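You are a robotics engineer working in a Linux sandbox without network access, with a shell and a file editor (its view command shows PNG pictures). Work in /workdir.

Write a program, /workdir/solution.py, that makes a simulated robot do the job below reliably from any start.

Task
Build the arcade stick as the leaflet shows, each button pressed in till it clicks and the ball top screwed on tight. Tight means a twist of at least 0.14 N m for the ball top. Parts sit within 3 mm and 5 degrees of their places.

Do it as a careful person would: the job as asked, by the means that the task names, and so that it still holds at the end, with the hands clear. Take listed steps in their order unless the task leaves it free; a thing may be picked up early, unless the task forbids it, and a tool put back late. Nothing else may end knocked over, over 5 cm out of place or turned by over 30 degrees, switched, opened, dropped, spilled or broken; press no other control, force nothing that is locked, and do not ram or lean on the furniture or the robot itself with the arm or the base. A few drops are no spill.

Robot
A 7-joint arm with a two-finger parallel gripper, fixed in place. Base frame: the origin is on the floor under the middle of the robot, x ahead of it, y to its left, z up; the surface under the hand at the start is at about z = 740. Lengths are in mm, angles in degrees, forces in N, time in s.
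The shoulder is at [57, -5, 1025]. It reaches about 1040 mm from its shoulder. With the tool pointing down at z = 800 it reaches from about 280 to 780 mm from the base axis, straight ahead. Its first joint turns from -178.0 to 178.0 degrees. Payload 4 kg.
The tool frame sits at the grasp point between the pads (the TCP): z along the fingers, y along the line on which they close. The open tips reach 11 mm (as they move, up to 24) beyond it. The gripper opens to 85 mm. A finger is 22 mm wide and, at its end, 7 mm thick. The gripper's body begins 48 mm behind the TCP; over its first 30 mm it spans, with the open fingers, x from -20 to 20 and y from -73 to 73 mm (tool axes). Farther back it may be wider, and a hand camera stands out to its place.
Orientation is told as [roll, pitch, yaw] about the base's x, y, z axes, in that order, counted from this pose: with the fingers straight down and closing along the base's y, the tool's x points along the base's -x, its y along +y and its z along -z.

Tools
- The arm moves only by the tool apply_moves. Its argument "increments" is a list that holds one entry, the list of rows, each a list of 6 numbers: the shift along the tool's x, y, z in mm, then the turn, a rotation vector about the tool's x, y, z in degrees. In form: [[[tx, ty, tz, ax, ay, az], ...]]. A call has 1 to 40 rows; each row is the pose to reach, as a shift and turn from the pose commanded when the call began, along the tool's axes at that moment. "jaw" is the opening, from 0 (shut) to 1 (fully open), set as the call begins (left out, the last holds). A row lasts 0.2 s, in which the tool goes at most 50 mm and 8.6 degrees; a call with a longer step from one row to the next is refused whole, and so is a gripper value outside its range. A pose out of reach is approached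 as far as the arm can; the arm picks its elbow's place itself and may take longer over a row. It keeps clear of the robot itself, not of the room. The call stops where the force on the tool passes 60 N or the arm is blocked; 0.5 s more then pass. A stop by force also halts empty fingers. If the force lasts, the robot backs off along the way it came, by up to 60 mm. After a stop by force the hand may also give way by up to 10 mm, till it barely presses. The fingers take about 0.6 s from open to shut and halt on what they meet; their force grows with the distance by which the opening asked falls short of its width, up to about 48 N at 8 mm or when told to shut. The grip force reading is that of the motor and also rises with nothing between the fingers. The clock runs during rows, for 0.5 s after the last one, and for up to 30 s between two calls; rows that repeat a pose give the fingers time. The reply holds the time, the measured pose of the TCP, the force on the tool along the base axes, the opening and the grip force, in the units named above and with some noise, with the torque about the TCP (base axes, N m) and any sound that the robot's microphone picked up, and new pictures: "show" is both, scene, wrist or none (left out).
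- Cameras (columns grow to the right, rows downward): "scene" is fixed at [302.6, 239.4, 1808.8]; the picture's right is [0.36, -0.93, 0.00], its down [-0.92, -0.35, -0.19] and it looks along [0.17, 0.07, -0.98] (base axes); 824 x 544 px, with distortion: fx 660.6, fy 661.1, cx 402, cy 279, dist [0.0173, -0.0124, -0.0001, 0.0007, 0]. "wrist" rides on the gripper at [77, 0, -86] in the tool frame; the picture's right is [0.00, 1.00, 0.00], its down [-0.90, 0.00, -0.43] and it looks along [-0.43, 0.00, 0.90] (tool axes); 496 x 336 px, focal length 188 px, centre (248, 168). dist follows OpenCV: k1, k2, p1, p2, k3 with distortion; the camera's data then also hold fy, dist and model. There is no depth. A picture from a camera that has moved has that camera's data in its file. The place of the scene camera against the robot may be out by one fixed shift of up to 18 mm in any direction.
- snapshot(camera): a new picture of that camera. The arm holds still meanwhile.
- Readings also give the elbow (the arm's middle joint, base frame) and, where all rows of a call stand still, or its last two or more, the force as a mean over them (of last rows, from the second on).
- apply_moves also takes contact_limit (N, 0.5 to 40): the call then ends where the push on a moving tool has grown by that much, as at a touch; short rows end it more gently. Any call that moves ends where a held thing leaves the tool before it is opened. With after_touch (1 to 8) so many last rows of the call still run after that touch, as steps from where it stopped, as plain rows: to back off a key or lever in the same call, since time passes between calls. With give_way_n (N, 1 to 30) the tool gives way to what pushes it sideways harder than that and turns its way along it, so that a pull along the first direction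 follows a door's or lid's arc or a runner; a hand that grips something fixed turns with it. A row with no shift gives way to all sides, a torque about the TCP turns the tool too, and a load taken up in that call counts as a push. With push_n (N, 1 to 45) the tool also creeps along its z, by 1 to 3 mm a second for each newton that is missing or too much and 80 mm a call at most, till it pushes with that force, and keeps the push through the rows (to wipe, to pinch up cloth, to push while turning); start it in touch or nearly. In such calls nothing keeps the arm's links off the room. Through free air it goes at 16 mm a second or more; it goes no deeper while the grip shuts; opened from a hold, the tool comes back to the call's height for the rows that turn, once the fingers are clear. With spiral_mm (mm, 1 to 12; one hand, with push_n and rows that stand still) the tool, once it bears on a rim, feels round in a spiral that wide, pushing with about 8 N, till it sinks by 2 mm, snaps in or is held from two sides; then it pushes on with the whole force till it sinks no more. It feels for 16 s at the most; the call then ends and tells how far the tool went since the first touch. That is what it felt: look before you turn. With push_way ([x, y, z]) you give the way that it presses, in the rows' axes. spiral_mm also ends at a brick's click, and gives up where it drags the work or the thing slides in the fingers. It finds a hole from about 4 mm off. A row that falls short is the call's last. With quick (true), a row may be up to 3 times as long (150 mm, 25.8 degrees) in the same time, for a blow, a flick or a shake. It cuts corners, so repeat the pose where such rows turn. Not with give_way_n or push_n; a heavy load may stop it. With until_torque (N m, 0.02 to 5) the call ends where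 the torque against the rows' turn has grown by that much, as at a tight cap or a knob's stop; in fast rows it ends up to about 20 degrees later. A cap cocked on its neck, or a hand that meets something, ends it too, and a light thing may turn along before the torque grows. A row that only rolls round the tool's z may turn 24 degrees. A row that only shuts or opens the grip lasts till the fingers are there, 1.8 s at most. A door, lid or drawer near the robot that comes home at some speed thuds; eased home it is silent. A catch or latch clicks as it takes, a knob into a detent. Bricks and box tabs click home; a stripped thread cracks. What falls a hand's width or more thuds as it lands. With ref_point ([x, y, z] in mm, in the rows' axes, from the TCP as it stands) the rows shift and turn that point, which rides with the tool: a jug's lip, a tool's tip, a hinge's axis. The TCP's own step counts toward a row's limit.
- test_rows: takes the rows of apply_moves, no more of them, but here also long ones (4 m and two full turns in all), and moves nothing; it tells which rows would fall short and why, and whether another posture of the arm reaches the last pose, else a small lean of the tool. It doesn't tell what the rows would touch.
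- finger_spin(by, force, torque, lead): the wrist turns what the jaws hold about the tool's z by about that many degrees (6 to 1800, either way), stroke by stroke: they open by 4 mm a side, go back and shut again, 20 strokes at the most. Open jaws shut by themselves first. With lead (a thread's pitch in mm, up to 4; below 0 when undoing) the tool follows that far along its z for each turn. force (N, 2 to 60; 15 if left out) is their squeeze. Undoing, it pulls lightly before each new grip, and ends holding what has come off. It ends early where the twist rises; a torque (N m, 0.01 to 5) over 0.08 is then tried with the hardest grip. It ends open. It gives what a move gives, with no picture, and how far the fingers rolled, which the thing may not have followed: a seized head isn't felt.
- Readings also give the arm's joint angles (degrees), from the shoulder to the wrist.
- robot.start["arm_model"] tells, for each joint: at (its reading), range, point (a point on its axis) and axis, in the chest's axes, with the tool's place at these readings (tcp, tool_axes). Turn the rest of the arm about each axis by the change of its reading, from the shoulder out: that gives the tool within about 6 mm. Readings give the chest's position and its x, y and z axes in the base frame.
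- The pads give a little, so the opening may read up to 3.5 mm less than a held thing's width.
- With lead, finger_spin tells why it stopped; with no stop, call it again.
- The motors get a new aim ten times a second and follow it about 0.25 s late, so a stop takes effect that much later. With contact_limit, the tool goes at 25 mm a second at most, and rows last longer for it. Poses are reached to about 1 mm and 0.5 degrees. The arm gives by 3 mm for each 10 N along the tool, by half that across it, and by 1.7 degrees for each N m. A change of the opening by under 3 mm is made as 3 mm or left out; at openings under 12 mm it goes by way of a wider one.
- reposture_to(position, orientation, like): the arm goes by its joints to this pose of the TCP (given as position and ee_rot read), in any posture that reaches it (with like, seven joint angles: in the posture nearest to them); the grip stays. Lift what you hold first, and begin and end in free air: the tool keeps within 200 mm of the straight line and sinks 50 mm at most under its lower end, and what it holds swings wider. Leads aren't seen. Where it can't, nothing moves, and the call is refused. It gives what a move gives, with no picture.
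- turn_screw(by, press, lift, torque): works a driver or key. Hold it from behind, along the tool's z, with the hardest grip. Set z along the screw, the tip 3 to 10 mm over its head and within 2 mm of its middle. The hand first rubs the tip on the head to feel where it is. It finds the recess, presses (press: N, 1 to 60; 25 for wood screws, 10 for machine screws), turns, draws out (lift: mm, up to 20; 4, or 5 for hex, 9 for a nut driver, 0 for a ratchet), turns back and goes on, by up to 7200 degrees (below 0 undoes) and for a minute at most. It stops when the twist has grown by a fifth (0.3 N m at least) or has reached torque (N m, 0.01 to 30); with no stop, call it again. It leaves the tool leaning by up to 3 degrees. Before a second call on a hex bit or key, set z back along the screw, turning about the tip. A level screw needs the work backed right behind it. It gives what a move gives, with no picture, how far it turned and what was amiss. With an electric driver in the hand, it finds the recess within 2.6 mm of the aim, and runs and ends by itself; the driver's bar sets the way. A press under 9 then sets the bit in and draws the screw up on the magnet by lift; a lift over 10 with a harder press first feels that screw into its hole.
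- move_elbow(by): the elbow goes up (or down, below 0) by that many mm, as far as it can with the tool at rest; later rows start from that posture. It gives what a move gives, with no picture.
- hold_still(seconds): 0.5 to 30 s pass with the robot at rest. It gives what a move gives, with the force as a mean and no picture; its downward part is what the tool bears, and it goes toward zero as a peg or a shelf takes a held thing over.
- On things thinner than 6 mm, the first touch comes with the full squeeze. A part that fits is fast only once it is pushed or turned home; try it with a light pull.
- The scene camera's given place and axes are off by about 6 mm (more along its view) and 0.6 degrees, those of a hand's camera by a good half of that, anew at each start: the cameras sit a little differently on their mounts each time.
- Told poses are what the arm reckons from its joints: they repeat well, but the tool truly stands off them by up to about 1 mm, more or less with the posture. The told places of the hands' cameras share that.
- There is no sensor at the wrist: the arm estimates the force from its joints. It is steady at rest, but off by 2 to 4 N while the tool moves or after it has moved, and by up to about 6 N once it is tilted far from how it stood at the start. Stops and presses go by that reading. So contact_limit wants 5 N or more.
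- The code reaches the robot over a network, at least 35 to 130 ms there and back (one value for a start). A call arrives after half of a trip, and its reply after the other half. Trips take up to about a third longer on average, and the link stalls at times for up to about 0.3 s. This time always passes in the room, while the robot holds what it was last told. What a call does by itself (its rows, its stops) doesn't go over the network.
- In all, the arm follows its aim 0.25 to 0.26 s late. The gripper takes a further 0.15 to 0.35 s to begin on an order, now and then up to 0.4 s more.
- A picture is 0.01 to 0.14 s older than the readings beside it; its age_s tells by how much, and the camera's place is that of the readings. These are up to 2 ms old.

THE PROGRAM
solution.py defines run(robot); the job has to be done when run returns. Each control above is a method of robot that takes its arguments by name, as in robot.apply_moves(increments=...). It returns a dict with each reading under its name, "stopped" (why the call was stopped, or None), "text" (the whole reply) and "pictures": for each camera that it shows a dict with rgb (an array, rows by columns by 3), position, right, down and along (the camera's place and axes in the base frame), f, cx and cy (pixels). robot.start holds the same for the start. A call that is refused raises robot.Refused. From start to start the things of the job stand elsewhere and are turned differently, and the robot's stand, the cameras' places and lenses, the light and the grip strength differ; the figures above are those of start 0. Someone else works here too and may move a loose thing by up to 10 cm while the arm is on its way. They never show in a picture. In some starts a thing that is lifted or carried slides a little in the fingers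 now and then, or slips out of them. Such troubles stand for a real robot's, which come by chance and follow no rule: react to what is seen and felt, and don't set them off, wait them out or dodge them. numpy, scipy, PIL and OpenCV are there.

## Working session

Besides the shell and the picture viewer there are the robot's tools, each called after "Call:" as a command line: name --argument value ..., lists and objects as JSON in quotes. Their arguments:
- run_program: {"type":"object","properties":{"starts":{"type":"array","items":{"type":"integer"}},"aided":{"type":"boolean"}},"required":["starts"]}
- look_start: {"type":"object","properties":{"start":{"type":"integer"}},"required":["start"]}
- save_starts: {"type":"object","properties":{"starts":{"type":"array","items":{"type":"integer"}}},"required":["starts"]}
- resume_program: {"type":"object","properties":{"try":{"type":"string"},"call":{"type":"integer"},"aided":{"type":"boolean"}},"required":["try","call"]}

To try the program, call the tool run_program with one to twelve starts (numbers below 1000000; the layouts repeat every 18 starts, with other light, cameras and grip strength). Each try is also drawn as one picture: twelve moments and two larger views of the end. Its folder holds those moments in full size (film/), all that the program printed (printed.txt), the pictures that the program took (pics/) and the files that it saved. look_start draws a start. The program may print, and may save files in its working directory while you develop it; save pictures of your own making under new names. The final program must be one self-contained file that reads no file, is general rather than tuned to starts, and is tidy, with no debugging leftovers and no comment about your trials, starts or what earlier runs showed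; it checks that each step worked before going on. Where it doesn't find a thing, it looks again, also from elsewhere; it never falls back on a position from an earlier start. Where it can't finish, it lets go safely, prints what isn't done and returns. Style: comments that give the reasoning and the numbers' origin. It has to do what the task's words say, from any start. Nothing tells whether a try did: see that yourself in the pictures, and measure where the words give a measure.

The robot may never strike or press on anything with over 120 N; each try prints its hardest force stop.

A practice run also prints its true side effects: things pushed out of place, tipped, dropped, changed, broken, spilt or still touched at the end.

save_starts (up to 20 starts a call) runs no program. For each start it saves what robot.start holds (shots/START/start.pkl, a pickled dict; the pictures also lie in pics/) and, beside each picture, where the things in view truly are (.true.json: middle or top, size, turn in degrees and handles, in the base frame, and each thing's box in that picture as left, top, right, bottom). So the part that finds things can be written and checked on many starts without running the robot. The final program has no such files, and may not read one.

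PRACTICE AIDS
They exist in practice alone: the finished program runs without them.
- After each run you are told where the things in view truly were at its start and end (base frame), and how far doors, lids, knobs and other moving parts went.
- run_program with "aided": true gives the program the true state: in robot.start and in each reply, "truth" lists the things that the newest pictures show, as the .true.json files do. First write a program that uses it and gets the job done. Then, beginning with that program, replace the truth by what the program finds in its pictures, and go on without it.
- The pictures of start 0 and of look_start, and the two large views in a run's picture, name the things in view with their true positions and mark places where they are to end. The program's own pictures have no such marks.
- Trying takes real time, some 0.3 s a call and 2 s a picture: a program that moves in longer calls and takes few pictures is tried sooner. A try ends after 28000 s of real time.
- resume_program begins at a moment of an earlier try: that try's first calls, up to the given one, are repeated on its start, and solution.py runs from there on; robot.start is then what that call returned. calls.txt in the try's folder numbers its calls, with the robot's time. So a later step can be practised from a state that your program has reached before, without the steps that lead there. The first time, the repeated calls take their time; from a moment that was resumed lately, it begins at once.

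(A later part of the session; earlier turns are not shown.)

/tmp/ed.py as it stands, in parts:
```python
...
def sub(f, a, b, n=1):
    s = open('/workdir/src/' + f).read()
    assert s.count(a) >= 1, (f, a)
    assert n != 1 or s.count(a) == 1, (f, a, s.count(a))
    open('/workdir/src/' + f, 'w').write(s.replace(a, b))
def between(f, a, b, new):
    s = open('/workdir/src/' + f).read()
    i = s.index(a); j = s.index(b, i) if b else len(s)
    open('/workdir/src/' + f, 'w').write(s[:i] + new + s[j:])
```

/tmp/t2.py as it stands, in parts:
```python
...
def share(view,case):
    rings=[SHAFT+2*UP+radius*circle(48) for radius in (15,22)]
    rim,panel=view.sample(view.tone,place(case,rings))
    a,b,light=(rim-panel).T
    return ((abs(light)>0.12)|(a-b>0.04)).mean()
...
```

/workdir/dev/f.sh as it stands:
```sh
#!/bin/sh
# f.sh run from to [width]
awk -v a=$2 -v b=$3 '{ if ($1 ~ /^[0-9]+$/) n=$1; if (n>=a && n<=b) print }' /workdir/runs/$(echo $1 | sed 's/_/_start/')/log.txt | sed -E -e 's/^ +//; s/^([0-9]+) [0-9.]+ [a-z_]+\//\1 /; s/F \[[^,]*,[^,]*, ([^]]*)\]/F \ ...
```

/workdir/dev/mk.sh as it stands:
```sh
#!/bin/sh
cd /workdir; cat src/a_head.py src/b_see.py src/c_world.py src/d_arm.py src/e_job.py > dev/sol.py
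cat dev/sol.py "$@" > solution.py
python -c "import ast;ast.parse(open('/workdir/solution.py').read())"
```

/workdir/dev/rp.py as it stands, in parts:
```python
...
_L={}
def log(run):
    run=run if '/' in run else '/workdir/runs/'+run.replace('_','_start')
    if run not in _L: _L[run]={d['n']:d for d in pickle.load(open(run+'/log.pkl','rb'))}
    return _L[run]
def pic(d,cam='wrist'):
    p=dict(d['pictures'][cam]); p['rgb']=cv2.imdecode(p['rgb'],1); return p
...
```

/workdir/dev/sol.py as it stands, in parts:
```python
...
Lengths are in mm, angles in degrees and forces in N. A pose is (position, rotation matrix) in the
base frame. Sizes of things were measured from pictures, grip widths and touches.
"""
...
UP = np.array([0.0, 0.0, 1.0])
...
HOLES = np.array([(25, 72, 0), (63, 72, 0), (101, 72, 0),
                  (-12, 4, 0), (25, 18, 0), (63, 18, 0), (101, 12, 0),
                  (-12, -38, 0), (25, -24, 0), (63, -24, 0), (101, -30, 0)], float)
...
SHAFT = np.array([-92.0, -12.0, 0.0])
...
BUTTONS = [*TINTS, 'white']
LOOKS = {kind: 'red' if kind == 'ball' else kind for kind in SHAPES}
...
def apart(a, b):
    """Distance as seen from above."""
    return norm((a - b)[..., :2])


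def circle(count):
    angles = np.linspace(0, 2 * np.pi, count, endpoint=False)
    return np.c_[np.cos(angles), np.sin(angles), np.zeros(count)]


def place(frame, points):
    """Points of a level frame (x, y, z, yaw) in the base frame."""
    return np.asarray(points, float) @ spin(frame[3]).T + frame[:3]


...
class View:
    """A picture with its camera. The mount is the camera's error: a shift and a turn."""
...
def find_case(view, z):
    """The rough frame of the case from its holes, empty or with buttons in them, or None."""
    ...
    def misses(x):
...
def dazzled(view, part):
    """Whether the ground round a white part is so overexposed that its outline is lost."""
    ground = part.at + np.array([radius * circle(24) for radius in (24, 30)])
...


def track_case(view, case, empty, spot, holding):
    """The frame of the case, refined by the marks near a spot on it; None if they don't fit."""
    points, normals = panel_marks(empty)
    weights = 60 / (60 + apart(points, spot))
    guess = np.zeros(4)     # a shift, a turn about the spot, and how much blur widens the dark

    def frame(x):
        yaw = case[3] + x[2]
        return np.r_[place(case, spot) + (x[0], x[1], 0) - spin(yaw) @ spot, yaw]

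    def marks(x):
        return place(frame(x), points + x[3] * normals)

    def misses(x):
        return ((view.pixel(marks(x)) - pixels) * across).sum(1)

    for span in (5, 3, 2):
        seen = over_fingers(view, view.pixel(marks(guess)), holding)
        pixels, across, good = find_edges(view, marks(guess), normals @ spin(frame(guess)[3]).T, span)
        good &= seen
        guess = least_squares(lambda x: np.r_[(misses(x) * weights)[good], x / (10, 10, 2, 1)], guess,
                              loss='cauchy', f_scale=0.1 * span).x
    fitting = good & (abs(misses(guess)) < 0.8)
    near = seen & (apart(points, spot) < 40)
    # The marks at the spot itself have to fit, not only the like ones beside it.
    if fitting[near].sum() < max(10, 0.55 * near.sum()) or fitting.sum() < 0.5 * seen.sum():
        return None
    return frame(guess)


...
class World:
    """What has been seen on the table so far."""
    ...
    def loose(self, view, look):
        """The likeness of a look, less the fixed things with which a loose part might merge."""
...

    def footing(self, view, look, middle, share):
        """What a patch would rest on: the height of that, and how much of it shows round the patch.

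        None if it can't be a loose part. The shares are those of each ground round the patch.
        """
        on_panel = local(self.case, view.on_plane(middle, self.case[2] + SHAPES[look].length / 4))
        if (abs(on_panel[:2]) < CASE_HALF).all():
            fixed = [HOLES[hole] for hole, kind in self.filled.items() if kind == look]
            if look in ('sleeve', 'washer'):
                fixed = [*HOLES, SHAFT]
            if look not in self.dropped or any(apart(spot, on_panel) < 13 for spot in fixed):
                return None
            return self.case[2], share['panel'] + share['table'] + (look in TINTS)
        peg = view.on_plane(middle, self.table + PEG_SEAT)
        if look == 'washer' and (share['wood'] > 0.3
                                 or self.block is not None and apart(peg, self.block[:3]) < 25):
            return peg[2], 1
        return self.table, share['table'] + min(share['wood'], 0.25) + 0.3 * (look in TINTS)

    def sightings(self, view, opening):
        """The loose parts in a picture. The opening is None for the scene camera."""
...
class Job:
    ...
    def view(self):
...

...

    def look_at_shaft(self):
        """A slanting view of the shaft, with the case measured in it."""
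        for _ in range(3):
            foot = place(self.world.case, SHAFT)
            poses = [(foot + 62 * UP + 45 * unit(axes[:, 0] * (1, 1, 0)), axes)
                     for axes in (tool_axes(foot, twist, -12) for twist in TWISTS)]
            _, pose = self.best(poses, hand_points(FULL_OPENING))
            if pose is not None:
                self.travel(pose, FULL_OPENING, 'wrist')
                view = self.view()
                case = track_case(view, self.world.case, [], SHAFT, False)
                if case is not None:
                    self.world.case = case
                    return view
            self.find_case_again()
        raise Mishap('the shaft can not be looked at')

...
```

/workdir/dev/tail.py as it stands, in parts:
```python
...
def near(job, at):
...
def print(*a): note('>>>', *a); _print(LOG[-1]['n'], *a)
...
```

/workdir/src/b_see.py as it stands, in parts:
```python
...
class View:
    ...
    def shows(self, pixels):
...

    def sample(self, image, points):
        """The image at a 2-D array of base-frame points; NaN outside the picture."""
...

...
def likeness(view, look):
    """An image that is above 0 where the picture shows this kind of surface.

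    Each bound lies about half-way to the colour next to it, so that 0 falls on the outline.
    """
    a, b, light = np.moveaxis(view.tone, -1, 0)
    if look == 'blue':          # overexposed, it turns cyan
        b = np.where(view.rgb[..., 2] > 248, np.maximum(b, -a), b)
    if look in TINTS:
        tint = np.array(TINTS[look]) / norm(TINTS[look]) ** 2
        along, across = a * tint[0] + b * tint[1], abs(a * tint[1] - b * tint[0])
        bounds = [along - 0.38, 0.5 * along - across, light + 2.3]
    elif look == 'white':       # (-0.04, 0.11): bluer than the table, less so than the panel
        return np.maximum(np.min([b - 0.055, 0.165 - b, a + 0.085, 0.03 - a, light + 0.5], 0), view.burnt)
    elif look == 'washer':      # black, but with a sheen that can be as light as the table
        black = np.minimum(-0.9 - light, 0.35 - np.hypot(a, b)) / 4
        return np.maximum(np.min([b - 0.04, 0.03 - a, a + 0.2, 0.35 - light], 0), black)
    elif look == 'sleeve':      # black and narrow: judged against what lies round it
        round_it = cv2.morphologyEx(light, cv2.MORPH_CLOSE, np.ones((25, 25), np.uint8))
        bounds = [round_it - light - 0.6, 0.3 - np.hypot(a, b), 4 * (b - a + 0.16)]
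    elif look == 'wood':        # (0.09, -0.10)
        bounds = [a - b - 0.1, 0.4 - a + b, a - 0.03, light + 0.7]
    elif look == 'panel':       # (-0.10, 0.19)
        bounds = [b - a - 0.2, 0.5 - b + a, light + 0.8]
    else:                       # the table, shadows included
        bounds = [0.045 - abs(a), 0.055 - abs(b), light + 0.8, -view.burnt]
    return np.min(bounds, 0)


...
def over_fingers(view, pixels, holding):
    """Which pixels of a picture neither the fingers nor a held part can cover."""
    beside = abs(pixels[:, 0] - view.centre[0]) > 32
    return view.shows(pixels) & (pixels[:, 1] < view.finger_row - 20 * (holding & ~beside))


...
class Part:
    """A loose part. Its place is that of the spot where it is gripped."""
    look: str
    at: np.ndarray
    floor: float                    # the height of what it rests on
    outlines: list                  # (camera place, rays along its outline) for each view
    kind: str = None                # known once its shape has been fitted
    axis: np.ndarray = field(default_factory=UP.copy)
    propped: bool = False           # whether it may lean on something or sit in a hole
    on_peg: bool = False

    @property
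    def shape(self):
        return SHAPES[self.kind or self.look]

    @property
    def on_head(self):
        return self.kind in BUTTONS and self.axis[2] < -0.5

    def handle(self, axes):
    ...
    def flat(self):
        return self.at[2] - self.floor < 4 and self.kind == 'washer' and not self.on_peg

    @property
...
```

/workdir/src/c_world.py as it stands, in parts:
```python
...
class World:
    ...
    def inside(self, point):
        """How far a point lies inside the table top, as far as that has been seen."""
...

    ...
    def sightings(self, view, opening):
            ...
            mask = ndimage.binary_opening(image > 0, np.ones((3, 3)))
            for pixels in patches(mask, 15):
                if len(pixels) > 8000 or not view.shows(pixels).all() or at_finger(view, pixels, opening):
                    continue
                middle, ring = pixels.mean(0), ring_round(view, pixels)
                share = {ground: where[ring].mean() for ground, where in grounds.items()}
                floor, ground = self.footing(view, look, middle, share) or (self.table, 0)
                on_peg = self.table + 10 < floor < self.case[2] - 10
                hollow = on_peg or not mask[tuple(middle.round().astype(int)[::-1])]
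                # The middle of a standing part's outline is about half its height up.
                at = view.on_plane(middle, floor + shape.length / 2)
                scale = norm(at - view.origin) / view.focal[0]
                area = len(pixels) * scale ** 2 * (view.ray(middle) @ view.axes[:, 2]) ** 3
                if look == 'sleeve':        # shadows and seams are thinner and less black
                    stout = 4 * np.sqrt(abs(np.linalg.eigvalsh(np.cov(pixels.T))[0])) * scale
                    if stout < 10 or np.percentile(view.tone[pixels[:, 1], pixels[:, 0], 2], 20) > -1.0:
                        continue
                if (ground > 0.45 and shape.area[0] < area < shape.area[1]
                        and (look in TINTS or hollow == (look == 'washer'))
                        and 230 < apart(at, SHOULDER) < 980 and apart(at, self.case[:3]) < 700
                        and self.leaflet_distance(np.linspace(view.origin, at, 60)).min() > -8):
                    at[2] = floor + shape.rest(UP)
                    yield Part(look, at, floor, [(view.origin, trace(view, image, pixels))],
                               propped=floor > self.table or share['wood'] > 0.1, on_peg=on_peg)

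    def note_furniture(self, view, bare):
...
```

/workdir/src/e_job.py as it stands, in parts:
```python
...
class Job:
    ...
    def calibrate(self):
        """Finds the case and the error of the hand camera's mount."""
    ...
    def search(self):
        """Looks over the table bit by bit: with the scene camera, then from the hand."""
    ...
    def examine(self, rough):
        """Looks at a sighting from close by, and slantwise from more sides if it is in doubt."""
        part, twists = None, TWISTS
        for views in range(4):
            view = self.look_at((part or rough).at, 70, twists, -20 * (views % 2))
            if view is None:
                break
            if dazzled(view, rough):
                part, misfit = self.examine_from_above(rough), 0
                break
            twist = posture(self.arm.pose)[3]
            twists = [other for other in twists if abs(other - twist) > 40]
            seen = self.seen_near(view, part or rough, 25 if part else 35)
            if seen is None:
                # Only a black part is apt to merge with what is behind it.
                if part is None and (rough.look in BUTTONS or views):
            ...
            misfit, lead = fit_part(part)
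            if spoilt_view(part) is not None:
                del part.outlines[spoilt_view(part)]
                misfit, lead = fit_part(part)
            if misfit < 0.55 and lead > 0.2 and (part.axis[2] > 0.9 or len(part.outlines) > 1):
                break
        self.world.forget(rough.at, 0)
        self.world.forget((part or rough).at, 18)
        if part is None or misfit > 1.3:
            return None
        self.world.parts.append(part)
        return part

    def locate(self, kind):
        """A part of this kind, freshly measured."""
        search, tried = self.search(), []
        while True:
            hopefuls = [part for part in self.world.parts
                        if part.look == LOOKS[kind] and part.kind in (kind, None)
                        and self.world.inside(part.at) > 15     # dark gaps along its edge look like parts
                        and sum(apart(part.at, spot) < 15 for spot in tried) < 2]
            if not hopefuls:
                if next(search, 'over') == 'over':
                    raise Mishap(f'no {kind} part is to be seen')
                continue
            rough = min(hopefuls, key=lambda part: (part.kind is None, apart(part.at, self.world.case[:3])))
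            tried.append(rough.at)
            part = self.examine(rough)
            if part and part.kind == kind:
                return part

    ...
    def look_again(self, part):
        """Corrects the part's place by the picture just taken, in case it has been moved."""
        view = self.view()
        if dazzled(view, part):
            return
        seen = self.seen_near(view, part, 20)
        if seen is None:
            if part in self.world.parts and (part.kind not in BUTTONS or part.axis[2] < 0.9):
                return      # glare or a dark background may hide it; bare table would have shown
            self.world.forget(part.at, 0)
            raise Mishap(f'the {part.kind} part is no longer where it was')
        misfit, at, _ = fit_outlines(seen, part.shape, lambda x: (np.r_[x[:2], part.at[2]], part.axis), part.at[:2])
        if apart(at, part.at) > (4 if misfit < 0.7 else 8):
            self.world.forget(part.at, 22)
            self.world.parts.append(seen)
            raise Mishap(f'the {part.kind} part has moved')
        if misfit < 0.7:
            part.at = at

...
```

View /tmp/a.png

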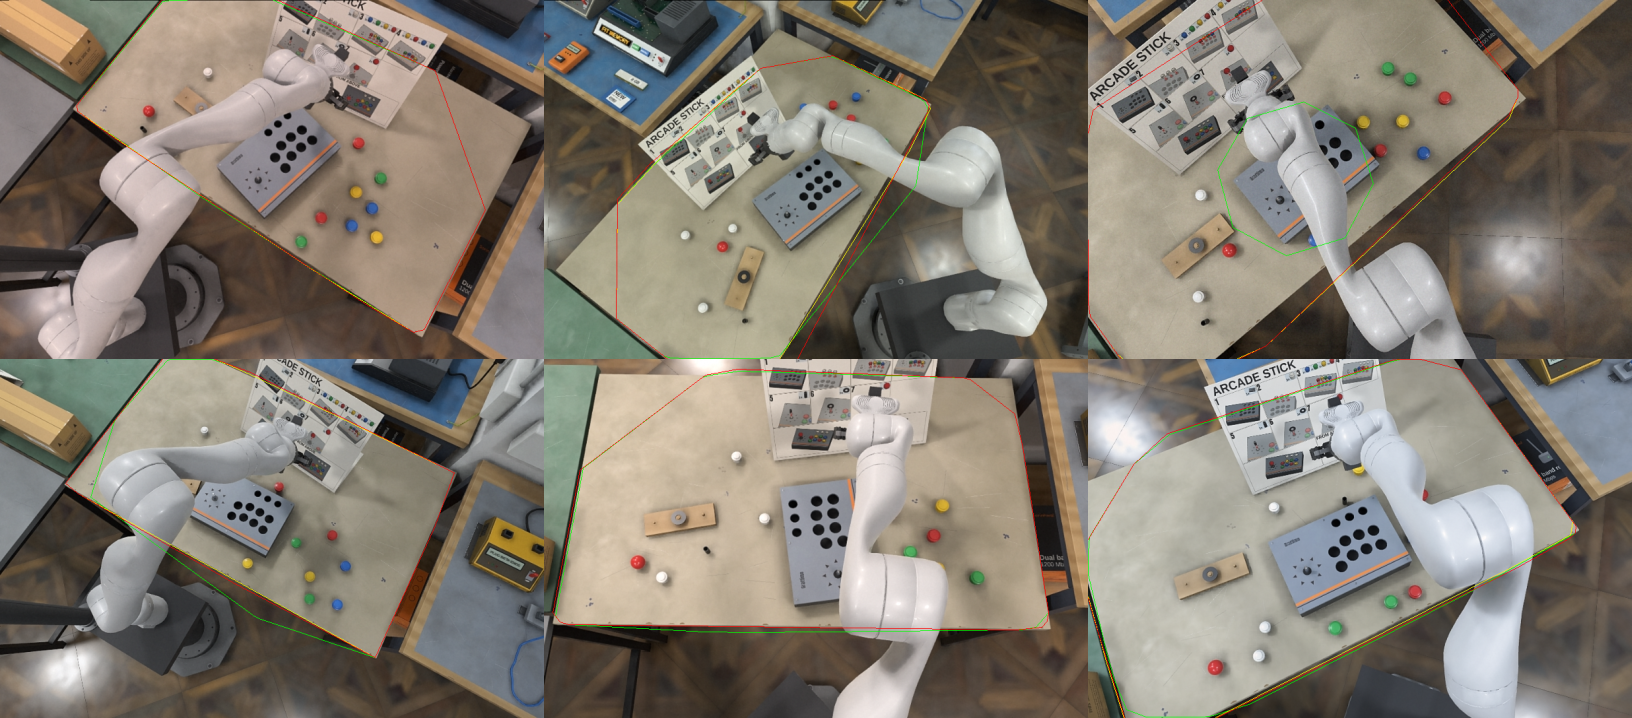

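View /tmp/b.png

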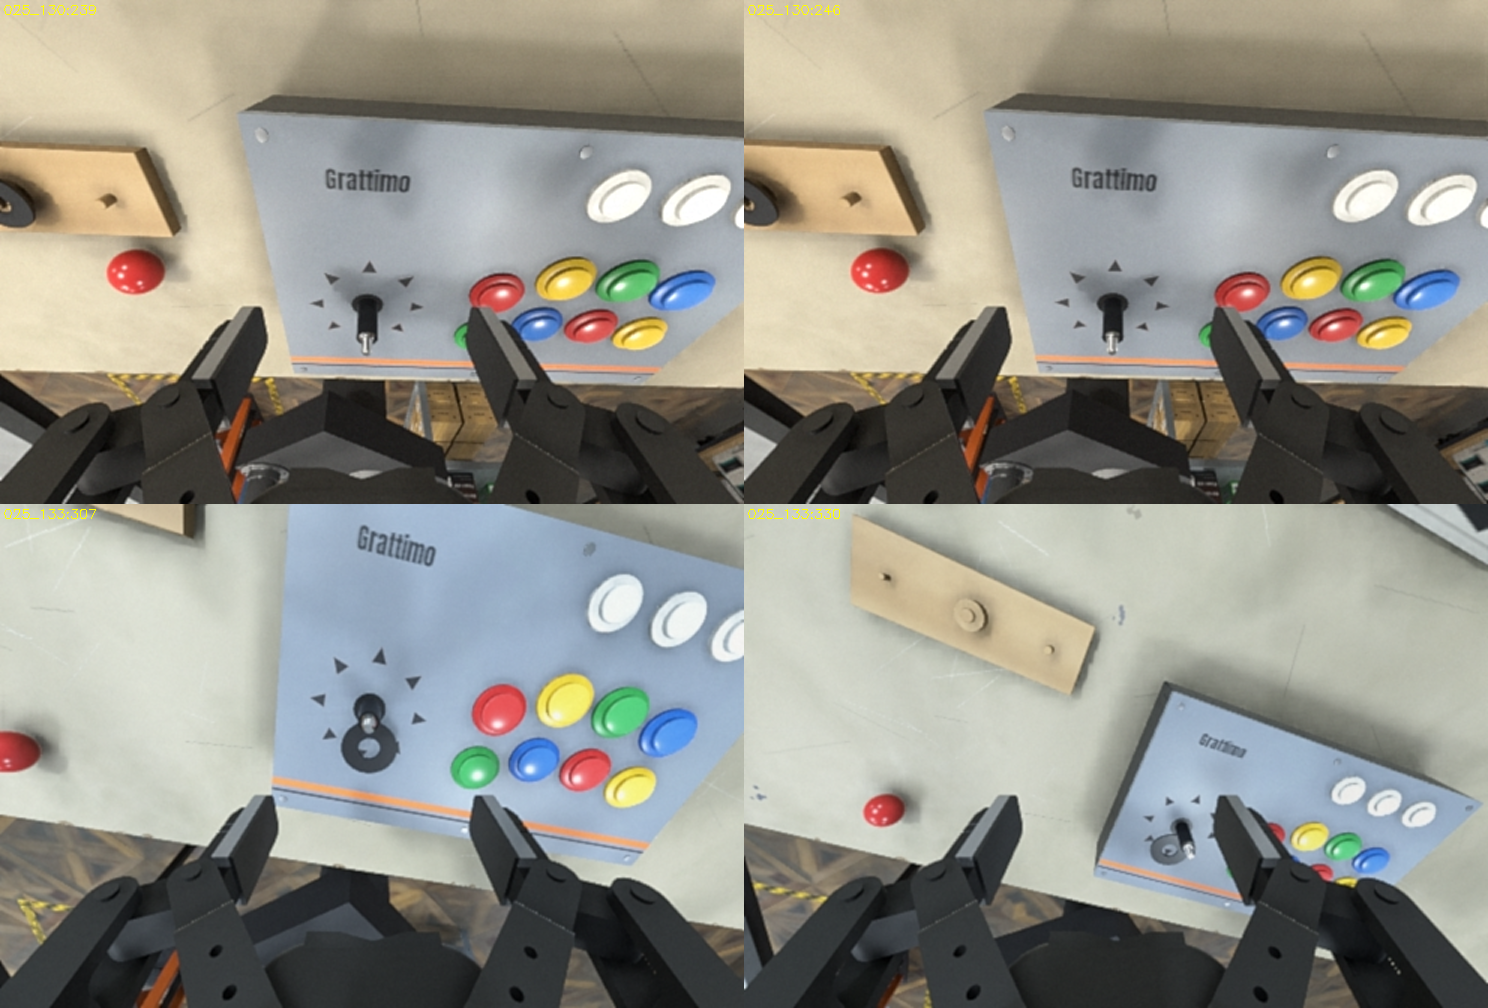

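```bash
cd /workdir; sed -n '/^def panel_marks/,/^def find_edges/p' src/b_see.py; cat > dev/t.py <<'E'
from rp import *
import sol, glob, inspect
src=inspect.getsource(sol.track_case).replace("    # The marks at the spot itself","    return fitting[near].sum(),near.sum(),fitting.sum(),seen.sum(),guess.round(2).tolist(), np.median(abs(misses(guess))[near]).round(2), good[near].sum()\n    #")
exec(src,sol.__dict__)
out=[]
for run in sorted(glob.glob('/workdir/runs/02[05]*')+glob.glob('/workdir/runs/019*')):
    L=log(run); r=[]
    for n,d in L.items():
        if 'pictures' in d and ('look_at_shaft/travel' in d['tag'] or 'line_up/travel' in d['tag']):
            s=d['state']; sh='look_at_shaft' in d['tag']
            if not sh and s['held'][0] in BUTTONS: continue
            x=sol.track_case(view(d),s['case'],[],SHAFT,not sh)
            r.append((round(x[0]/x[1],2),n,'look' if sh else s['held'][0],*x))
    r.sort()
    if r: print(run[-12:],[tuple(x if isinstance(x,(list,str)) else float(x) for x in y) for y in r[:2]])
    del sol.__dict__['x'] if False else L
    import rp; rp._L.clear()
E
sed -i '/del sol/d' dev/t.py; ./py dev/t.py
```

```text
def panel_marks(empty):
    """Points on the edges of the empty holes and the print, with normals from dark to light."""
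    points = [HOLES[i] + HOLE_RADII[i] * circle(24) for i in empty]
    normals = [circle(24) for _ in empty]
    corners = np.array([(29.0, -3.9, 0), (37.4, 0, 0), (29.0, 3.9, 0)])     # an arrow by the shaft
    sides = np.roll(corners, -1, 0) - corners
    for angle, share in product(range(0, 360, 45), (0.4, 0.6)):
        points.append((corners + share * sides) @ spin(angle).T + SHAFT - (0.3, 0.3, 0))
        normals.append(unit(np.cross(sides, UP)) @ spin(angle).T)
    points.append([(x, -74.3, 0) for x in range(-140, 141, 10)])            # the stripe's upper edge
    normals.append([(0, 1, 0)] * 29)
    return np.concatenate(points), np.concatenate(normals)


def find_edges(view, points, normals, span):
s/019_start0 [(1.0, 320.0, 'look', 15.0, 15.0, 15.0, 15.0, [1.94, 0.27, -0.07, -0.01], 0.06, 15.0), (1.0, 327.0, 'sleeve', 43.0, 43.0, 46.0, 46.0, [-0.72, 0.16, 0.05, -0.03], 0.09, 43.0)]
/019_start13 [(1.0, 303.0, 'look', 12.0, 12.0, 13.0, 13.0, [0.54, -0.62, 0.05, 0.11], 0.04, 12.0), (1.0, 413.0, 'look', 13.0, 13.0, 24.0, 24.0, [-0.38, 0.44, -0.39, 0.04], 0.04, 13.0)]
s/019_start2 [(1.0, 241.0, 'look', 20.0, 20.0, 20.0, 20.0, [0.61, 0.61, 0.03, 0.06], 0.05, 20.0), (1.0, 254.0, 'look', 18.0, 18.0, 18.0, 18.0, [-0.2, 0.08, 0.05, 0.03], 0.05, 18.0)]
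s/019_start7 [(1.0, 293.0, 'look', 13.0, 13.0, 13.0, 13.0, [-0.36, -0.73, 0.03, 0.19], 0.07, 13.0), (1.0, 301.0, 'sleeve', 44.0, 44.0, 44.0, 44.0, [0.33, 0.59, -0.06, 0.22], 0.07, 44.0)]
020_start109 [(1.0, 233.0, 'sleeve', 48.0, 48.0, 52.0, 52.0, [0.73, 0.65, -0.03, 0.11], 0.09, 48.0), (1.0, 238.0, 'look', 18.0, 18.0, 30.0, 31.0, [-0.04, -0.01, -0.23, 0.05], 0.06, 18.0)]
020_start110 [(1.0, 227.0, 'sleeve', 37.0, 37.0, 37.0, 37.0, [0.67, 0.51, -0.11, 0.23], 0.08, 37.0), (1.0, 232.0, 'look', 14.0, 14.0, 14.0, 14.0, [0.35, 0.15, -0.02, 0.24], 0.12, 14.0)]
020_start111 [(1.0, 273.0, 'sleeve', 44.0, 44.0, 69.0, 70.0, [-1.47, -0.27, -0.16, 0.22], 0.06, 44.0), (1.0, 278.0, 'look', 12.0, 12.0, 35.0, 35.0, [0.28, -0.38, -0.0, 0.14], 0.15, 12.0)]
020_start121 [(1.0, 228.0, 'sleeve', 39.0, 39.0, 39.0, 39.0, [0.1, -1.13, 0.02, 0.24], 0.08, 39.0), (1.0, 233.0, 'look', 14.0, 14.0, 24.0, 24.0, [-0.51, 0.53, -0.22, 0.19], 0.09, 14.0)]
020_start122 [(1.0, 220.0, 'sleeve', 38.0, 38.0, 39.0, 39.0, [-0.13, -0.03, 0.12, 0.07], 0.11, 38.0), (1.0, 225.0, 'look', 12.0, 12.0, 12.0, 12.0, [-0.07, -0.17, 0.01, 0.02], 0.03, 12.0)]
020_start123 [(1.0, 398.0, 'sleeve', 46.0, 46.0, 46.0, 46.0, [1.09, 0.63, -0.24, 0.23], 0.05, 46.0), (1.0, 403.0, 'look', 18.0, 18.0, 18.0, 18.0, [-0.13, -0.13, -0.01, 0.18], 0.04, 18.0)]
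020_start125 [(1.0, 226.0, 'sleeve', 44.0, 44.0, 44.0, 44.0, [0.71, -0.03, -0.03, 0.23], 0.06, 44.0), (1.0, 231.0, 'look', 18.0, 18.0, 18.0, 18.0, [-0.2, -0.25, 0.05, 0.18], 0.03, 18.0)]
/020_start16 [(1.0, 274.0, 'sleeve', 45.0, 45.0, 45.0, 45.0, [0.55, 0.36, 0.01, 0.02], 0.07, 45.0), (1.0, 279.0, 'look', 18.0, 18.0, 18.0, 18.0, [-0.03, -0.12, 0.03, -0.04], 0.06, 18.0)]
/020_start46 [(1.0, 245.0, 'sleeve', 44.0, 44.0, 55.0, 63.0, [0.2, -0.86, -0.48, 0.09], 0.1, 44.0), (1.0, 250.0, 'look', 14.0, 14.0, 14.0, 14.0, [-0.24, 0.24, 0.2, 0.16], 0.04, 14.0)]
025_start130 [(1.0, 234.0, 'sleeve', 38.0, 38.0, 38.0, 38.0, [-0.38, -0.59, 0.12, 0.11], 0.05, 38.0), (1.0, 239.0, 'look', 9.0, 9.0, 9.0, 9.0, [-0.28, -0.07, -0.01, 0.11], 0.02, 9.0)]
025_start132 [(1.0, 266.0, 'look', 17.0, 17.0, 29.0, 29.0, [-0.54, -0.44, -0.39, 0.07], 0.07, 17.0), (1.0, 278.0, 'look', 18.0, 18.0, 31.0, 31.0, [-0.16, 0.05, 0.04, 0.08], 0.07, 18.0)]
025_start133 [(1.0, 289.0, 'sleeve', 46.0, 46.0, 49.0, 49.0, [-0.16, -0.25, 0.08, 0.07], 0.05, 46.0), (1.0, 294.0, 'look', 18.0, 18.0, 18.0, 18.0, [0.1, -0.12, -0.05, 0.02], 0.03, 18.0)]
025_start138 [(1.0, 251.0, 'look', 18.0, 18.0, 18.0, 18.0, [0.27, -0.42, -0.1, 0.18], 0.06, 18.0), (1.0, 262.0, 'look', 18.0, 18.0, 18.0, 18.0, [-0.04, -0.09, -0.03, 0.15], 0.1, 18.0)]
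```

```bash
cd /workdir; sh dev/f.sh 025_133 320 328 140; cat > dev/t.py <<'E'
from rp import *
L=log('025_133'); ims=[]
for n in (307,319,321,322):
    d=L[n]
    if 'pictures' not in d: continue
    v=view(d); s=d['state']; w=World(s['case']); w.filled=s['filled']; w.leaflet=s['leaflet']; w.dropped=s['dropped']; w.wanted={'washer'}
    print(n,[(p.at) for p in w.sightings(v,85)])
    m=w.loose(v,'washer')>0
    im=v.rgb[...,::-1].astype(np.uint8)
    ims.append(np.vstack([im[80:280,150:350],np.dstack([m*255]*3).astype(np.uint8)[80:280,150:350]]))
cv2.imwrite('/tmp/a.png',cv2.resize(np.hstack(ims),None,fx=2,fy=2,interpolation=1))
E
./py dev/t.py
```

```text
320 on_shaft/look_at_shaft/travel [346.1, 446.9, 852.2] F -0.4 w 85.1  
TRACK_CASE [395.5 352.7 790.9 -45.1] [-0.  -0.1  0.   0. ] 
WASHER_SHARE 0.31
321 examine/look [303.7, 386.8, 861.7] F 0.6 w 85.1  
322 examine/look [298.8, 411.1, 857.9] F 0.5 w 85.1  
324 search/look [232.6, 361.1, 908.8] F -0.9 w 85.1  
326 examine/look [304.1, 390.3, 861.7] F -1.1 w 85.1  
327 examine/look [327.8, 395.4, 857.6] F -1.4 w 85.1  
328 examine/look [320.2, 562.3, 830.9] F -0.4 w 85.1  
307 [array([305.4, 385.2, 791.9])]
319 []
321 []
322 []
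```

View /tmp/a.png

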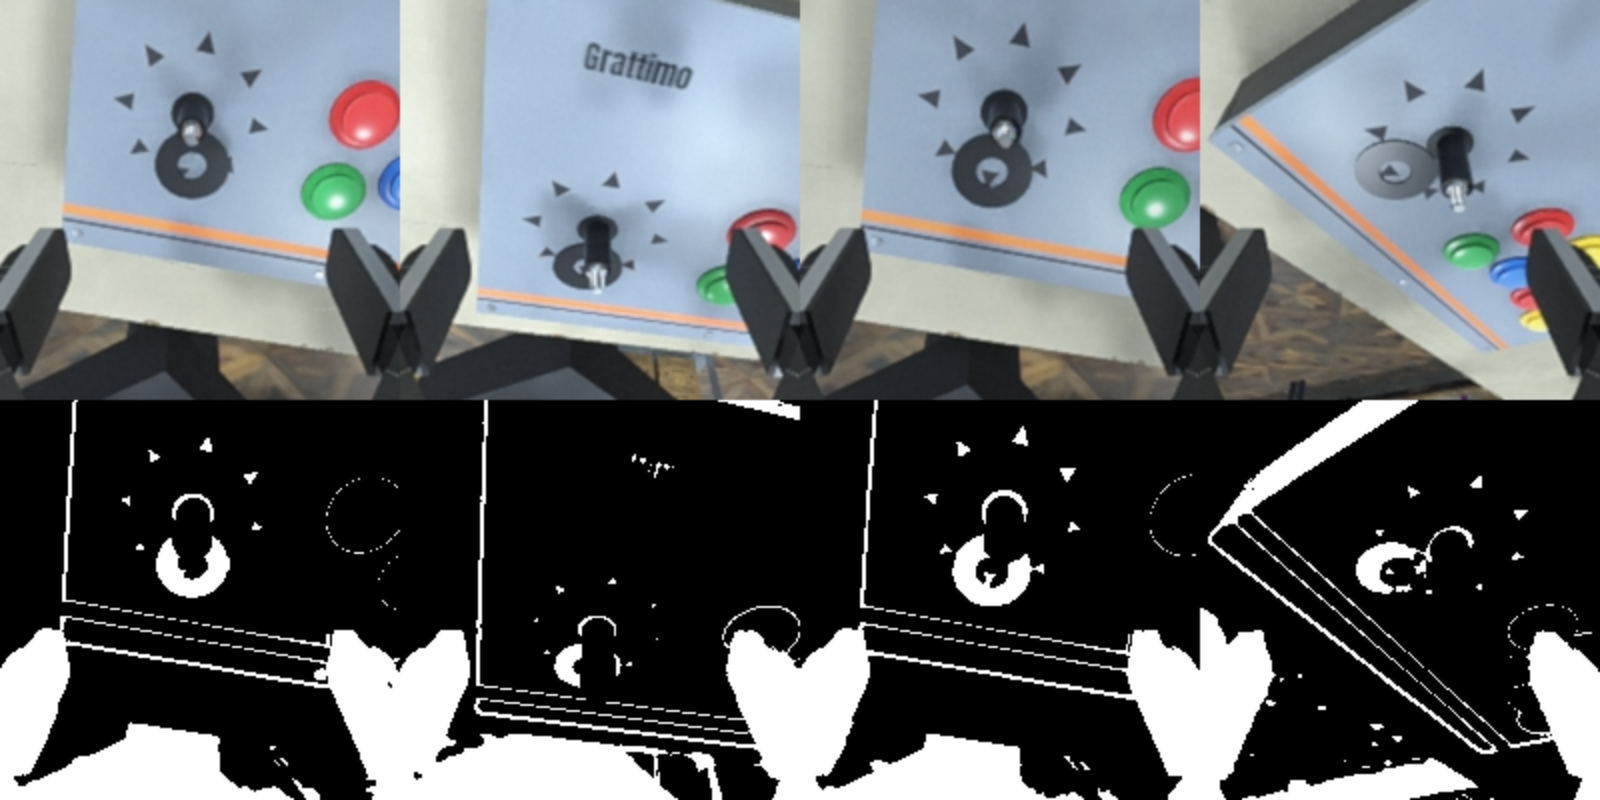

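```bash
cd /workdir; sh dev/f.sh 025_137 62 84 170; grep -A3 '^  81 ' runs/025_start137/log.txt | cut -c1-260
```

```text
62 examine/look [365.7, 385.2, 875.3] F -0.2 w 85.1  
FIT_PART white [362.4 358.3 789.6] [ 0.1 -0.5  0.9] views 2 misfit 0.81 lead 0.02 TRUE white button d=[-0.4 -4.3 -8.6] tilt 0 yaw 86.0
63 examine/look [362.4, 358.7, 859.3] F -0.2 w 85.1  
FIT_PART white [363.  357.4 786.2] [ 0.  -0.3  1. ] views 3 misfit 0.77 lead 0.06 TRUE white button d=[-1.  -3.4 -5.2] tilt 0 yaw 86.0
FIT_PART white [363.1 354.1 784.8] [0.  0.3 0.9] views 2 misfit 0.56 lead 0.09 TRUE white button d=[-1.1 -0.1 -3.8] tilt 0 yaw 86.0
64 examine/look [344.8, 370.2, 850.7] F -0.4 w 85.1  
65 examine/look [344.9, 370.0, 850.5] F 0.0 w 85.1  
>>> button 2 (white): the white part lies where it can not be gripped
66 rise/go [344.8, 369.2, 890.8] F 0.5 w 85.1  
67 look [455.1, 396.6, 869.8] F -0.4 w 85.1  
SHOWS_BUTTON False (1, 'white')
68 examine/look [362.8, 353.8, 855.1] F -0.8 w 85.1  
FIT_PART white [368.7 358.2 800.7] [-0.1 -0.7 -0.7] views 1 misfit 0.78 lead 0.06 TRUE white button d=[ -6.7  -4.2 -19.7] tilt 0 yaw 86.0
69 examine/look [392.4, 360.4, 866.8] F -1.5 w 85.1  
70 examine/look [368.8, 358.5, 870.7] F -1.4 w 85.1  
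FIT_PART white [360.9 352.5 780. ] [-0.2 -0.4 -0.9] views 2 misfit 0.50 lead 0.26 TRUE white button d=[1.1 1.5 1. ] tilt 0 yaw 86.0
>>> button 2 (white): the white part lies where it can not be gripped
71 rise/go [368.8, 358.1, 910.6] F -1.1 w 85.1  
72 look [455.4, 396.2, 870.3] F -0.6 w 85.1  
SHOWS_BUTTON False (1, 'white')
73 examine/look [360.8, 352.4, 849.6] F 0.2 w 85.1  
FIT_PART white [368.7 358.1 800.7] [-0.  -0.7 -0.7] views 1 misfit 0.77 lead 0.09 TRUE white button d=[ -6.7  -4.1 -19.7] tilt 0 yaw 86.0
74 examine/look [367.1, 382.1, 865.9] F -0.3 w 85.1  
FIT_PART white [363.2 356.4 786.3] [-0.1  0.1  1. ] views 2 misfit 0.77 lead 0.03 TRUE white button d=[-1.2 -2.4 -5.3] tilt 0 yaw 86.0
FIT_PART white [368.7 358.1 800.7] [-0.  -0.7 -0.7] views 1 misfit 0.77 lead 0.09 TRUE white button d=[ -6.7  -4.1 -19.7] tilt 0 yaw 86.0
75 examine/look [369.2, 358.1, 870.4] F -0.1 w 85.1  
FIT_PART white [364.  356.5 791.3] [-0.2 -0.5  0.8] views 2 misfit 0.66 lead 0.22 TRUE white button d=[ -2.   -2.5 -10.3] tilt 0 yaw 86.0
76 examine/look [345.4, 372.4, 857.0] F -0.7 w 85.1  
77 examine/look [345.9, 372.4, 857.3] F -1.2 w 85.1  
78 grip/close_on/travel [363.9, 356.6, 860.6] F -0.5 w 70.4  
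LOOK_AGAIN white [363.  357.9 791.3] TRUE white button d=[ -1.   -3.9 -10.3] tilt 0 yaw 86.0
79 grip/close_on/go [362.8, 357.5, 849.6] F 0.2 w 41.3  
80 close_on/feel/go [363.3, 358.3, 815.6] F -0.9 w 41.3  
81 grip/close_on/stay [364.7, 358.1, 818.4] F 5.0 w 0.0 the force on the tool passed its limit at 60 N (the  
>>> button 2 (white): the arm was stopped: the force on the tool passed its limit at 60 N (the readings are from after the stop)
82 rise/go [363.9, 358.1, 858.5] F -1.5 w 12.8  
83 look [455.2, 396.8, 870.0] F -1.1 w 85.1  
SHOWS_BUTTON False (1, 'white')
84 examine/look [364.5, 363.0, 879.5] F -0.6 w 85.1  
FIT_PART white [363.6 363.9 800.7] [-0.7  0.1 -0.7] views 1 misfit 0.79 lead 0.04 TRUE white button d=[ -0.6  -9.9 -19.7] tilt 0 yaw 87.0
  81 213.8 set_aside/grip/close_on/stay [364.7, 358.1, 818.4] F [-1.4, -0.9, 5.0] w 0.0 q [-13, 99, 11, 43, 13] stopped in row 1: the force on the tool passed its limit at 60 N (the  
>>> button 2 (white): the arm was stopped: stopped in row 1: the force on the tool passed its limit at 60 N (the readings are from after the stop); the commanded pose is now the measured one
  82 214.8 recover/rise/go [363.9, 358.1, 858.5] F [-0.7, -0.7, -1.5] w 12.8 q [-14, 97, 10, 49, 14]  
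  83 216.6 mount_button/look_at/travel [455.2, 396.8, 870.0] F [-1.5, 0.4, -1.1] w 85.1 q [-6, 76, 5, 61, -3]  
```

```bash
cd /workdir; cat /tmp/ed.py; cat > /tmp/e.py <<'E'
import sys; sys.path.insert(0,'/tmp')
from ed import *
sub('b_see.py', """        return np.maximum(np.min([b - 0.055, 0.165 - b, a + 0.085, 0.03 - a, light + 0.5], 0), view.burnt)
""", """        # Its top is often too bright to keep that hue, but then it outshines what lies round it.
        lit = np.minimum(cv2.morphologyEx(light, cv2.MORPH_TOPHAT, np.ones((51, 51), np.uint8)), light)
        slack = np.clip(0.3 * (lit - 0.03), 0, 0.045)
        hue = np.min([b - 0.055, 0.165 - b, a + 0.085, 0.03 - a], 0) + slack
        return np.maximum(np.minimum(hue, light + 0.5), view.burnt)
""")
sub('b_see.py', """    beside = abs(pixels[:, 0] - view.centre[0]) > 32
    return view.shows(pixels) & (pixels[:, 1] < view.finger_row - 20 * (holding & ~beside))
""", """    between = abs(pixels[:, 0] - view.centre[0]) < (32 if holding else 48)
    return view.shows(pixels) & (pixels[:, 1] < view.finger_row + between * (-20 if holding else 80))
""")
sub('b_see.py', """    \"\"\"Which pixels of a picture neither the fingers nor a held part can cover.\"\"\"""",
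 """    \"\"\"Which pixels of a picture neither the fingers, wide open if empty, nor a held part can cover.\"\"\"""")
sub('b_see.py', """    on_peg: bool = False
""", """    on_peg: bool = False
    in_the_open: bool = True        # whether it was seen with its ground all round it
""")
sub('b_see.py', """        return self.at[2] - self.floor < 4 and self.kind == 'washer' and not self.on_peg
""", """        return self.at[2] - self.floor < 4 and not self.on_peg
""")
sub('c_world.py', """                hollow = on_peg or not mask[tuple(middle.round().astype(int)[::-1])]
""", """                core = (middle + 0.3 * (pixels - middle)).round().astype(int)
                hollow = on_peg or mask[core[:, 1], core[:, 0]].mean() < 0.5
""")
sub('c_world.py', """                               propped=floor > self.table or share['wood'] > 0.1, on_peg=on_peg)
""", """                               propped=floor > self.table or share['wood'] > 0.1, on_peg=on_peg,
                               in_the_open=ground > 0.8)
""")
sub('e_job.py', """        if part is None or misfit > 1.3:
            return None
        self.world.parts.append(part)
        return part
""", """        # A dark sliver of something else can pass for a black part, but from one side only.
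        if part is None or misfit > (0.8 if part.kind not in BUTTONS and len(part.outlines) == 1 else 1.3):
            return None
        for hole in place(self.world.case, HOLES[self.world.empty]):
            if apart(part.at, hole) < 6 and part.at[2] < hole[2] + 4:       # sunk in, so it is upright
                part.at, part.axis = hole + UP, UP
        self.world.parts.append(part)
        return part
""")
sub('e_job.py', """        search, tried = self.search(), []
        while True:
            hopefuls = [part for part in self.world.parts
                        if part.look == LOOKS[kind] and part.kind in (kind, None)
                        and self.world.inside(part.at) > 15     # dark gaps along its edge look like parts
""", """        search, tried = self.search(), []
        margin = 15 if kind in ('sleeve', 'washer') else -15    # gaps along the table's edge are black too
        while True:
            hopefuls = [part for part in self.world.parts
                        if part.look == LOOKS[kind] and part.kind in (kind, None)
                        and self.world.inside(part.at) > margin
""")
sub('e_job.py', """key=lambda part: (part.kind is None, apart(part.at, self.world.case[:3])))""",
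 """key=lambda part: (part.kind is None, not part.in_the_open,
                                                    apart(part.at, self.world.case[:3])))""")
sub('e_job.py', """            if part in self.world.parts and (part.kind not in BUTTONS or part.axis[2] < 0.9):
                return      # glare or a dark background may hide it; bare table would have shown
""", """            # Glare or what is behind it may hide its outline. It is gone if the table shows instead.
            bare = view.sample(likeness(view, 'table'), part.at + 0.3 * part.shape.width * circle(16)[None])
            if (bare > 0).mean() < 0.6:
                return
""")
E
python /tmp/e.py; sh dev/mk.sh dev/tail.py; grep -n "def dazzled" -A5 src/b_see.py
```

```text
import re
def sub(f, a, b, n=1):
    s = open('/workdir/src/' + f).read()
    assert s.count(a) >= 1, (f, a)
    assert n != 1 or s.count(a) == 1, (f, a, s.count(a))
    open('/workdir/src/' + f, 'w').write(s.replace(a, b))
def between(f, a, b, new):
    s = open('/workdir/src/' + f).read()
    i = s.index(a); j = s.index(b, i) if b else len(s)
    open('/workdir/src/' + f, 'w').write(s[:i] + new + s[j:])
241:def dazzled(view, part):
242-    """Whether the ground round a white part is so overexposed that its outline is lost."""
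243-    ground = part.at + np.array([radius * circle(24) for radius in (24, 30)])
244-    return part.look == 'white' and (view.sample(view.burnt, ground) > -0.03).mean() > 0.15
245-
246-
```

```bash
cd /workdir; cat > /tmp/e.py <<'E'
import sys; sys.path.insert(0,'/tmp')
from ed import *
between('b_see.py', "def dazzled(view, part):", "def track_case", "")
sub('c_world.py', """    def footing(self, view, look, middle, share):""", """    def dazzled(self, view, part):
        \"\"\"Whether the ground round a white part is so overexposed that its outline is lost.\"\"\"
        if part.look != 'white':
            return False
        ground = part.at + np.array([radius * circle(24) for radius in (24, 30)])
        burnt, white = (view.sample(image, ground) for image in (view.burnt, self.loose(view, 'white')))
        return (burnt > -0.03).mean() > 0.15 or (white > 0).mean() > 0.5

    def footing(self, view, look, middle, share):""")
sub('e_job.py', "if dazzled(view, rough)", "if self.world.dazzled(view, rough)")
sub('e_job.py', "if dazzled(view, part)", "if self.world.dazzled(view, part)")
sub('e_job.py', """It is gone if the table shows instead.
            bare = view.sample(likeness(view, 'table'), part.at + 0.3 * part.shape.width * circle(16)[None])
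            if (bare > 0).mean() < 0.6:
""", """It is gone if the ground shows instead.
            ground = np.maximum(likeness(view, 'table'), likeness(view, 'wood'))
            if (view.sample(ground, part.at + 0.3 * part.shape.width * circle(16)[None]) > 0).mean() < 0.6:
""")
E
python /tmp/e.py; sh dev/mk.sh dev/tail.py; cat > dev/t.py <<'E'
from rp import *
import sol, glob, inspect, rp
src=inspect.getsource(sol.track_case).replace("    # The marks at the spot itself","    return fitting[near].sum(),near.sum(),fitting.sum(),seen.sum(),guess.round(2).tolist()\n    #")
exec(src,sol.__dict__)
new=sol.over_fingers
def old(view,pixels,holding):
    beside = abs(pixels[:, 0] - view.centre[0]) > 32
    return view.shows(pixels) & (pixels[:, 1] < view.finger_row - 20 * (holding & ~beside))
for run in sorted(glob.glob('/workdir/runs/02[05]*')):
    L=log(run); r=[]; sol.over_fingers=new
    for n,d in L.items():
        if 'pictures' in d and ('look_at_shaft/travel' in d['tag']):
            s=d['state']
            x=sol.track_case(view(d),s['case'],[],SHAFT,False)
            r.append((round(x[0]/x[1],2),n,*x))
    r.sort()
    C=[d for n,d in L.items() if 'pictures' in d and 'calibrate/look_at' in d['tag']][-5:]
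    T=[t for t in C[-1]['truth'] if 'case' in t['name']][0]
    res=[]
    for f in (old,new):
        sol.over_fingers=f
        V=[View({'wrist':pic(d)},'wrist') for d in C]; cs=[find_case(v,792.) for v in V]
        V=[v for v,c in zip(V,cs) if c is not None]; cs=[c for c in cs if c is not None]
        m,c,mis=calibrate(V,cs,list(range(11))); res.append((c[:3]-np.r_[T['centre'][:2],792]).round(1).tolist()+[round(float(mis),2)])
    print(run[-12:],[tuple(x if isinstance(x,(list,str)) else float(x) for x in y) for y in r[:1]],res)
    rp._L.clear()
E
./py dev/t.py
```

```text
020_start108 [] [[0.3, 1.0, -1.2, 0.13], [0.3, 1.0, -1.1, 0.13]]
020_start109 [(0.9, 250.0, 43.0, 48.0, 50.0, 55.0, [0.47, -0.19, 0.03, 0.05])] [[-0.5, -0.9, -1.5, 0.13], [-0.5, -0.9, -1.5, 0.13]]
020_start110 [(0.9, 275.0, 43.0, 48.0, 50.0, 60.0, [0.45, 0.29, -0.03, 0.2])] [[0.3, -0.3, -1.2, 0.13], [0.3, -0.3, -1.2, 0.13]]
020_start111 [(0.9, 296.0, 43.0, 48.0, 47.0, 59.0, [-0.42, 0.09, 0.09, 0.21])] [[-0.1, -0.1, -1.1, 0.12], [-0.1, -0.1, -1.0, 0.11]]
020_start121 [(0.9, 233.0, 43.0, 48.0, 59.0, 64.0, [-0.54, 0.34, -0.06, 0.17])] [[0.2, -0.5, -1.0, 0.11], [0.2, -0.5, -1.0, 0.11]]
020_start122 [(0.94, 297.0, 45.0, 48.0, 53.0, 61.0, [-0.14, 0.77, -0.0, 0.04])] [[0.9, -0.2, -0.4, 0.15], [0.9, -0.2, -0.4, 0.15]]
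020_start123 [(0.9, 403.0, 43.0, 48.0, 54.0, 59.0, [-0.19, -0.18, -0.06, 0.16])] [[0.8, -0.4, -1.3, 0.13], [0.8, -0.4, -1.3, 0.13]]
020_start125 [(0.9, 231.0, 43.0, 48.0, 55.0, 60.0, [-0.28, -0.22, -0.06, 0.13])] [[-0.7, 0.1, -0.6, 0.12], [-0.7, 0.1, -0.5, 0.12]]
/020_start16 [(0.92, 279.0, 44.0, 48.0, 55.0, 59.0, [0.07, 0.0, 0.07, -0.02])] [[-0.2, 0.8, 0.8, 0.17], [-0.2, 0.8, 0.7, 0.17]]
/020_start46 [(0.9, 271.0, 43.0, 48.0, 60.0, 67.0, [-0.01, 0.21, -0.36, -0.06])] [[1.4, 0.3, -0.9, 0.16], [1.4, 0.3, -1.0, 0.15]]
025_start130 [(0.88, 241.0, 42.0, 48.0, 54.0, 60.0, [0.62, -0.61, -0.25, 0.02])] [[0.1, 0.2, -1.8, 0.16], [0.1, 0.2, -1.8, 0.16]]
025_start131 [] [[-0.3, -0.0, -1.0, 0.13], [-0.3, -0.0, -1.1, 0.13]]
025_start132 [(0.88, 278.0, 42.0, 48.0, 55.0, 61.0, [-0.17, -0.04, 0.1, 0.08])] [[-1.4, 0.3, -1.7, 0.16], [-1.4, 0.3, -1.7, 0.16]]
025_start133 [(0.83, 305.0, 40.0, 48.0, 52.0, 60.0, [-0.14, -0.14, -0.0, 0.03])] [[-0.1, -0.7, -1.1, 0.15], [-0.1, -0.7, -1.1, 0.15]]
025_start134 [] [[0.4, 0.2, -1.1, 0.11], [0.4, 0.2, -1.1, 0.11]]
025_start135 [] [[-0.0, -0.7, -0.8, 0.16], [-0.0, -0.7, -0.9, 0.16]]
025_start137 [] [[0.3, 1.2, -1.5, 0.14], [0.3, 1.2, -1.5, 0.14]]
025_start138 [(0.92, 344.0, 44.0, 48.0, 51.0, 60.0, [0.64, 0.41, -0.15, 0.2])] [[-0.4, -0.2, -0.5, 0.15], [-0.4, -0.2, -0.5, 0.15]]
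```

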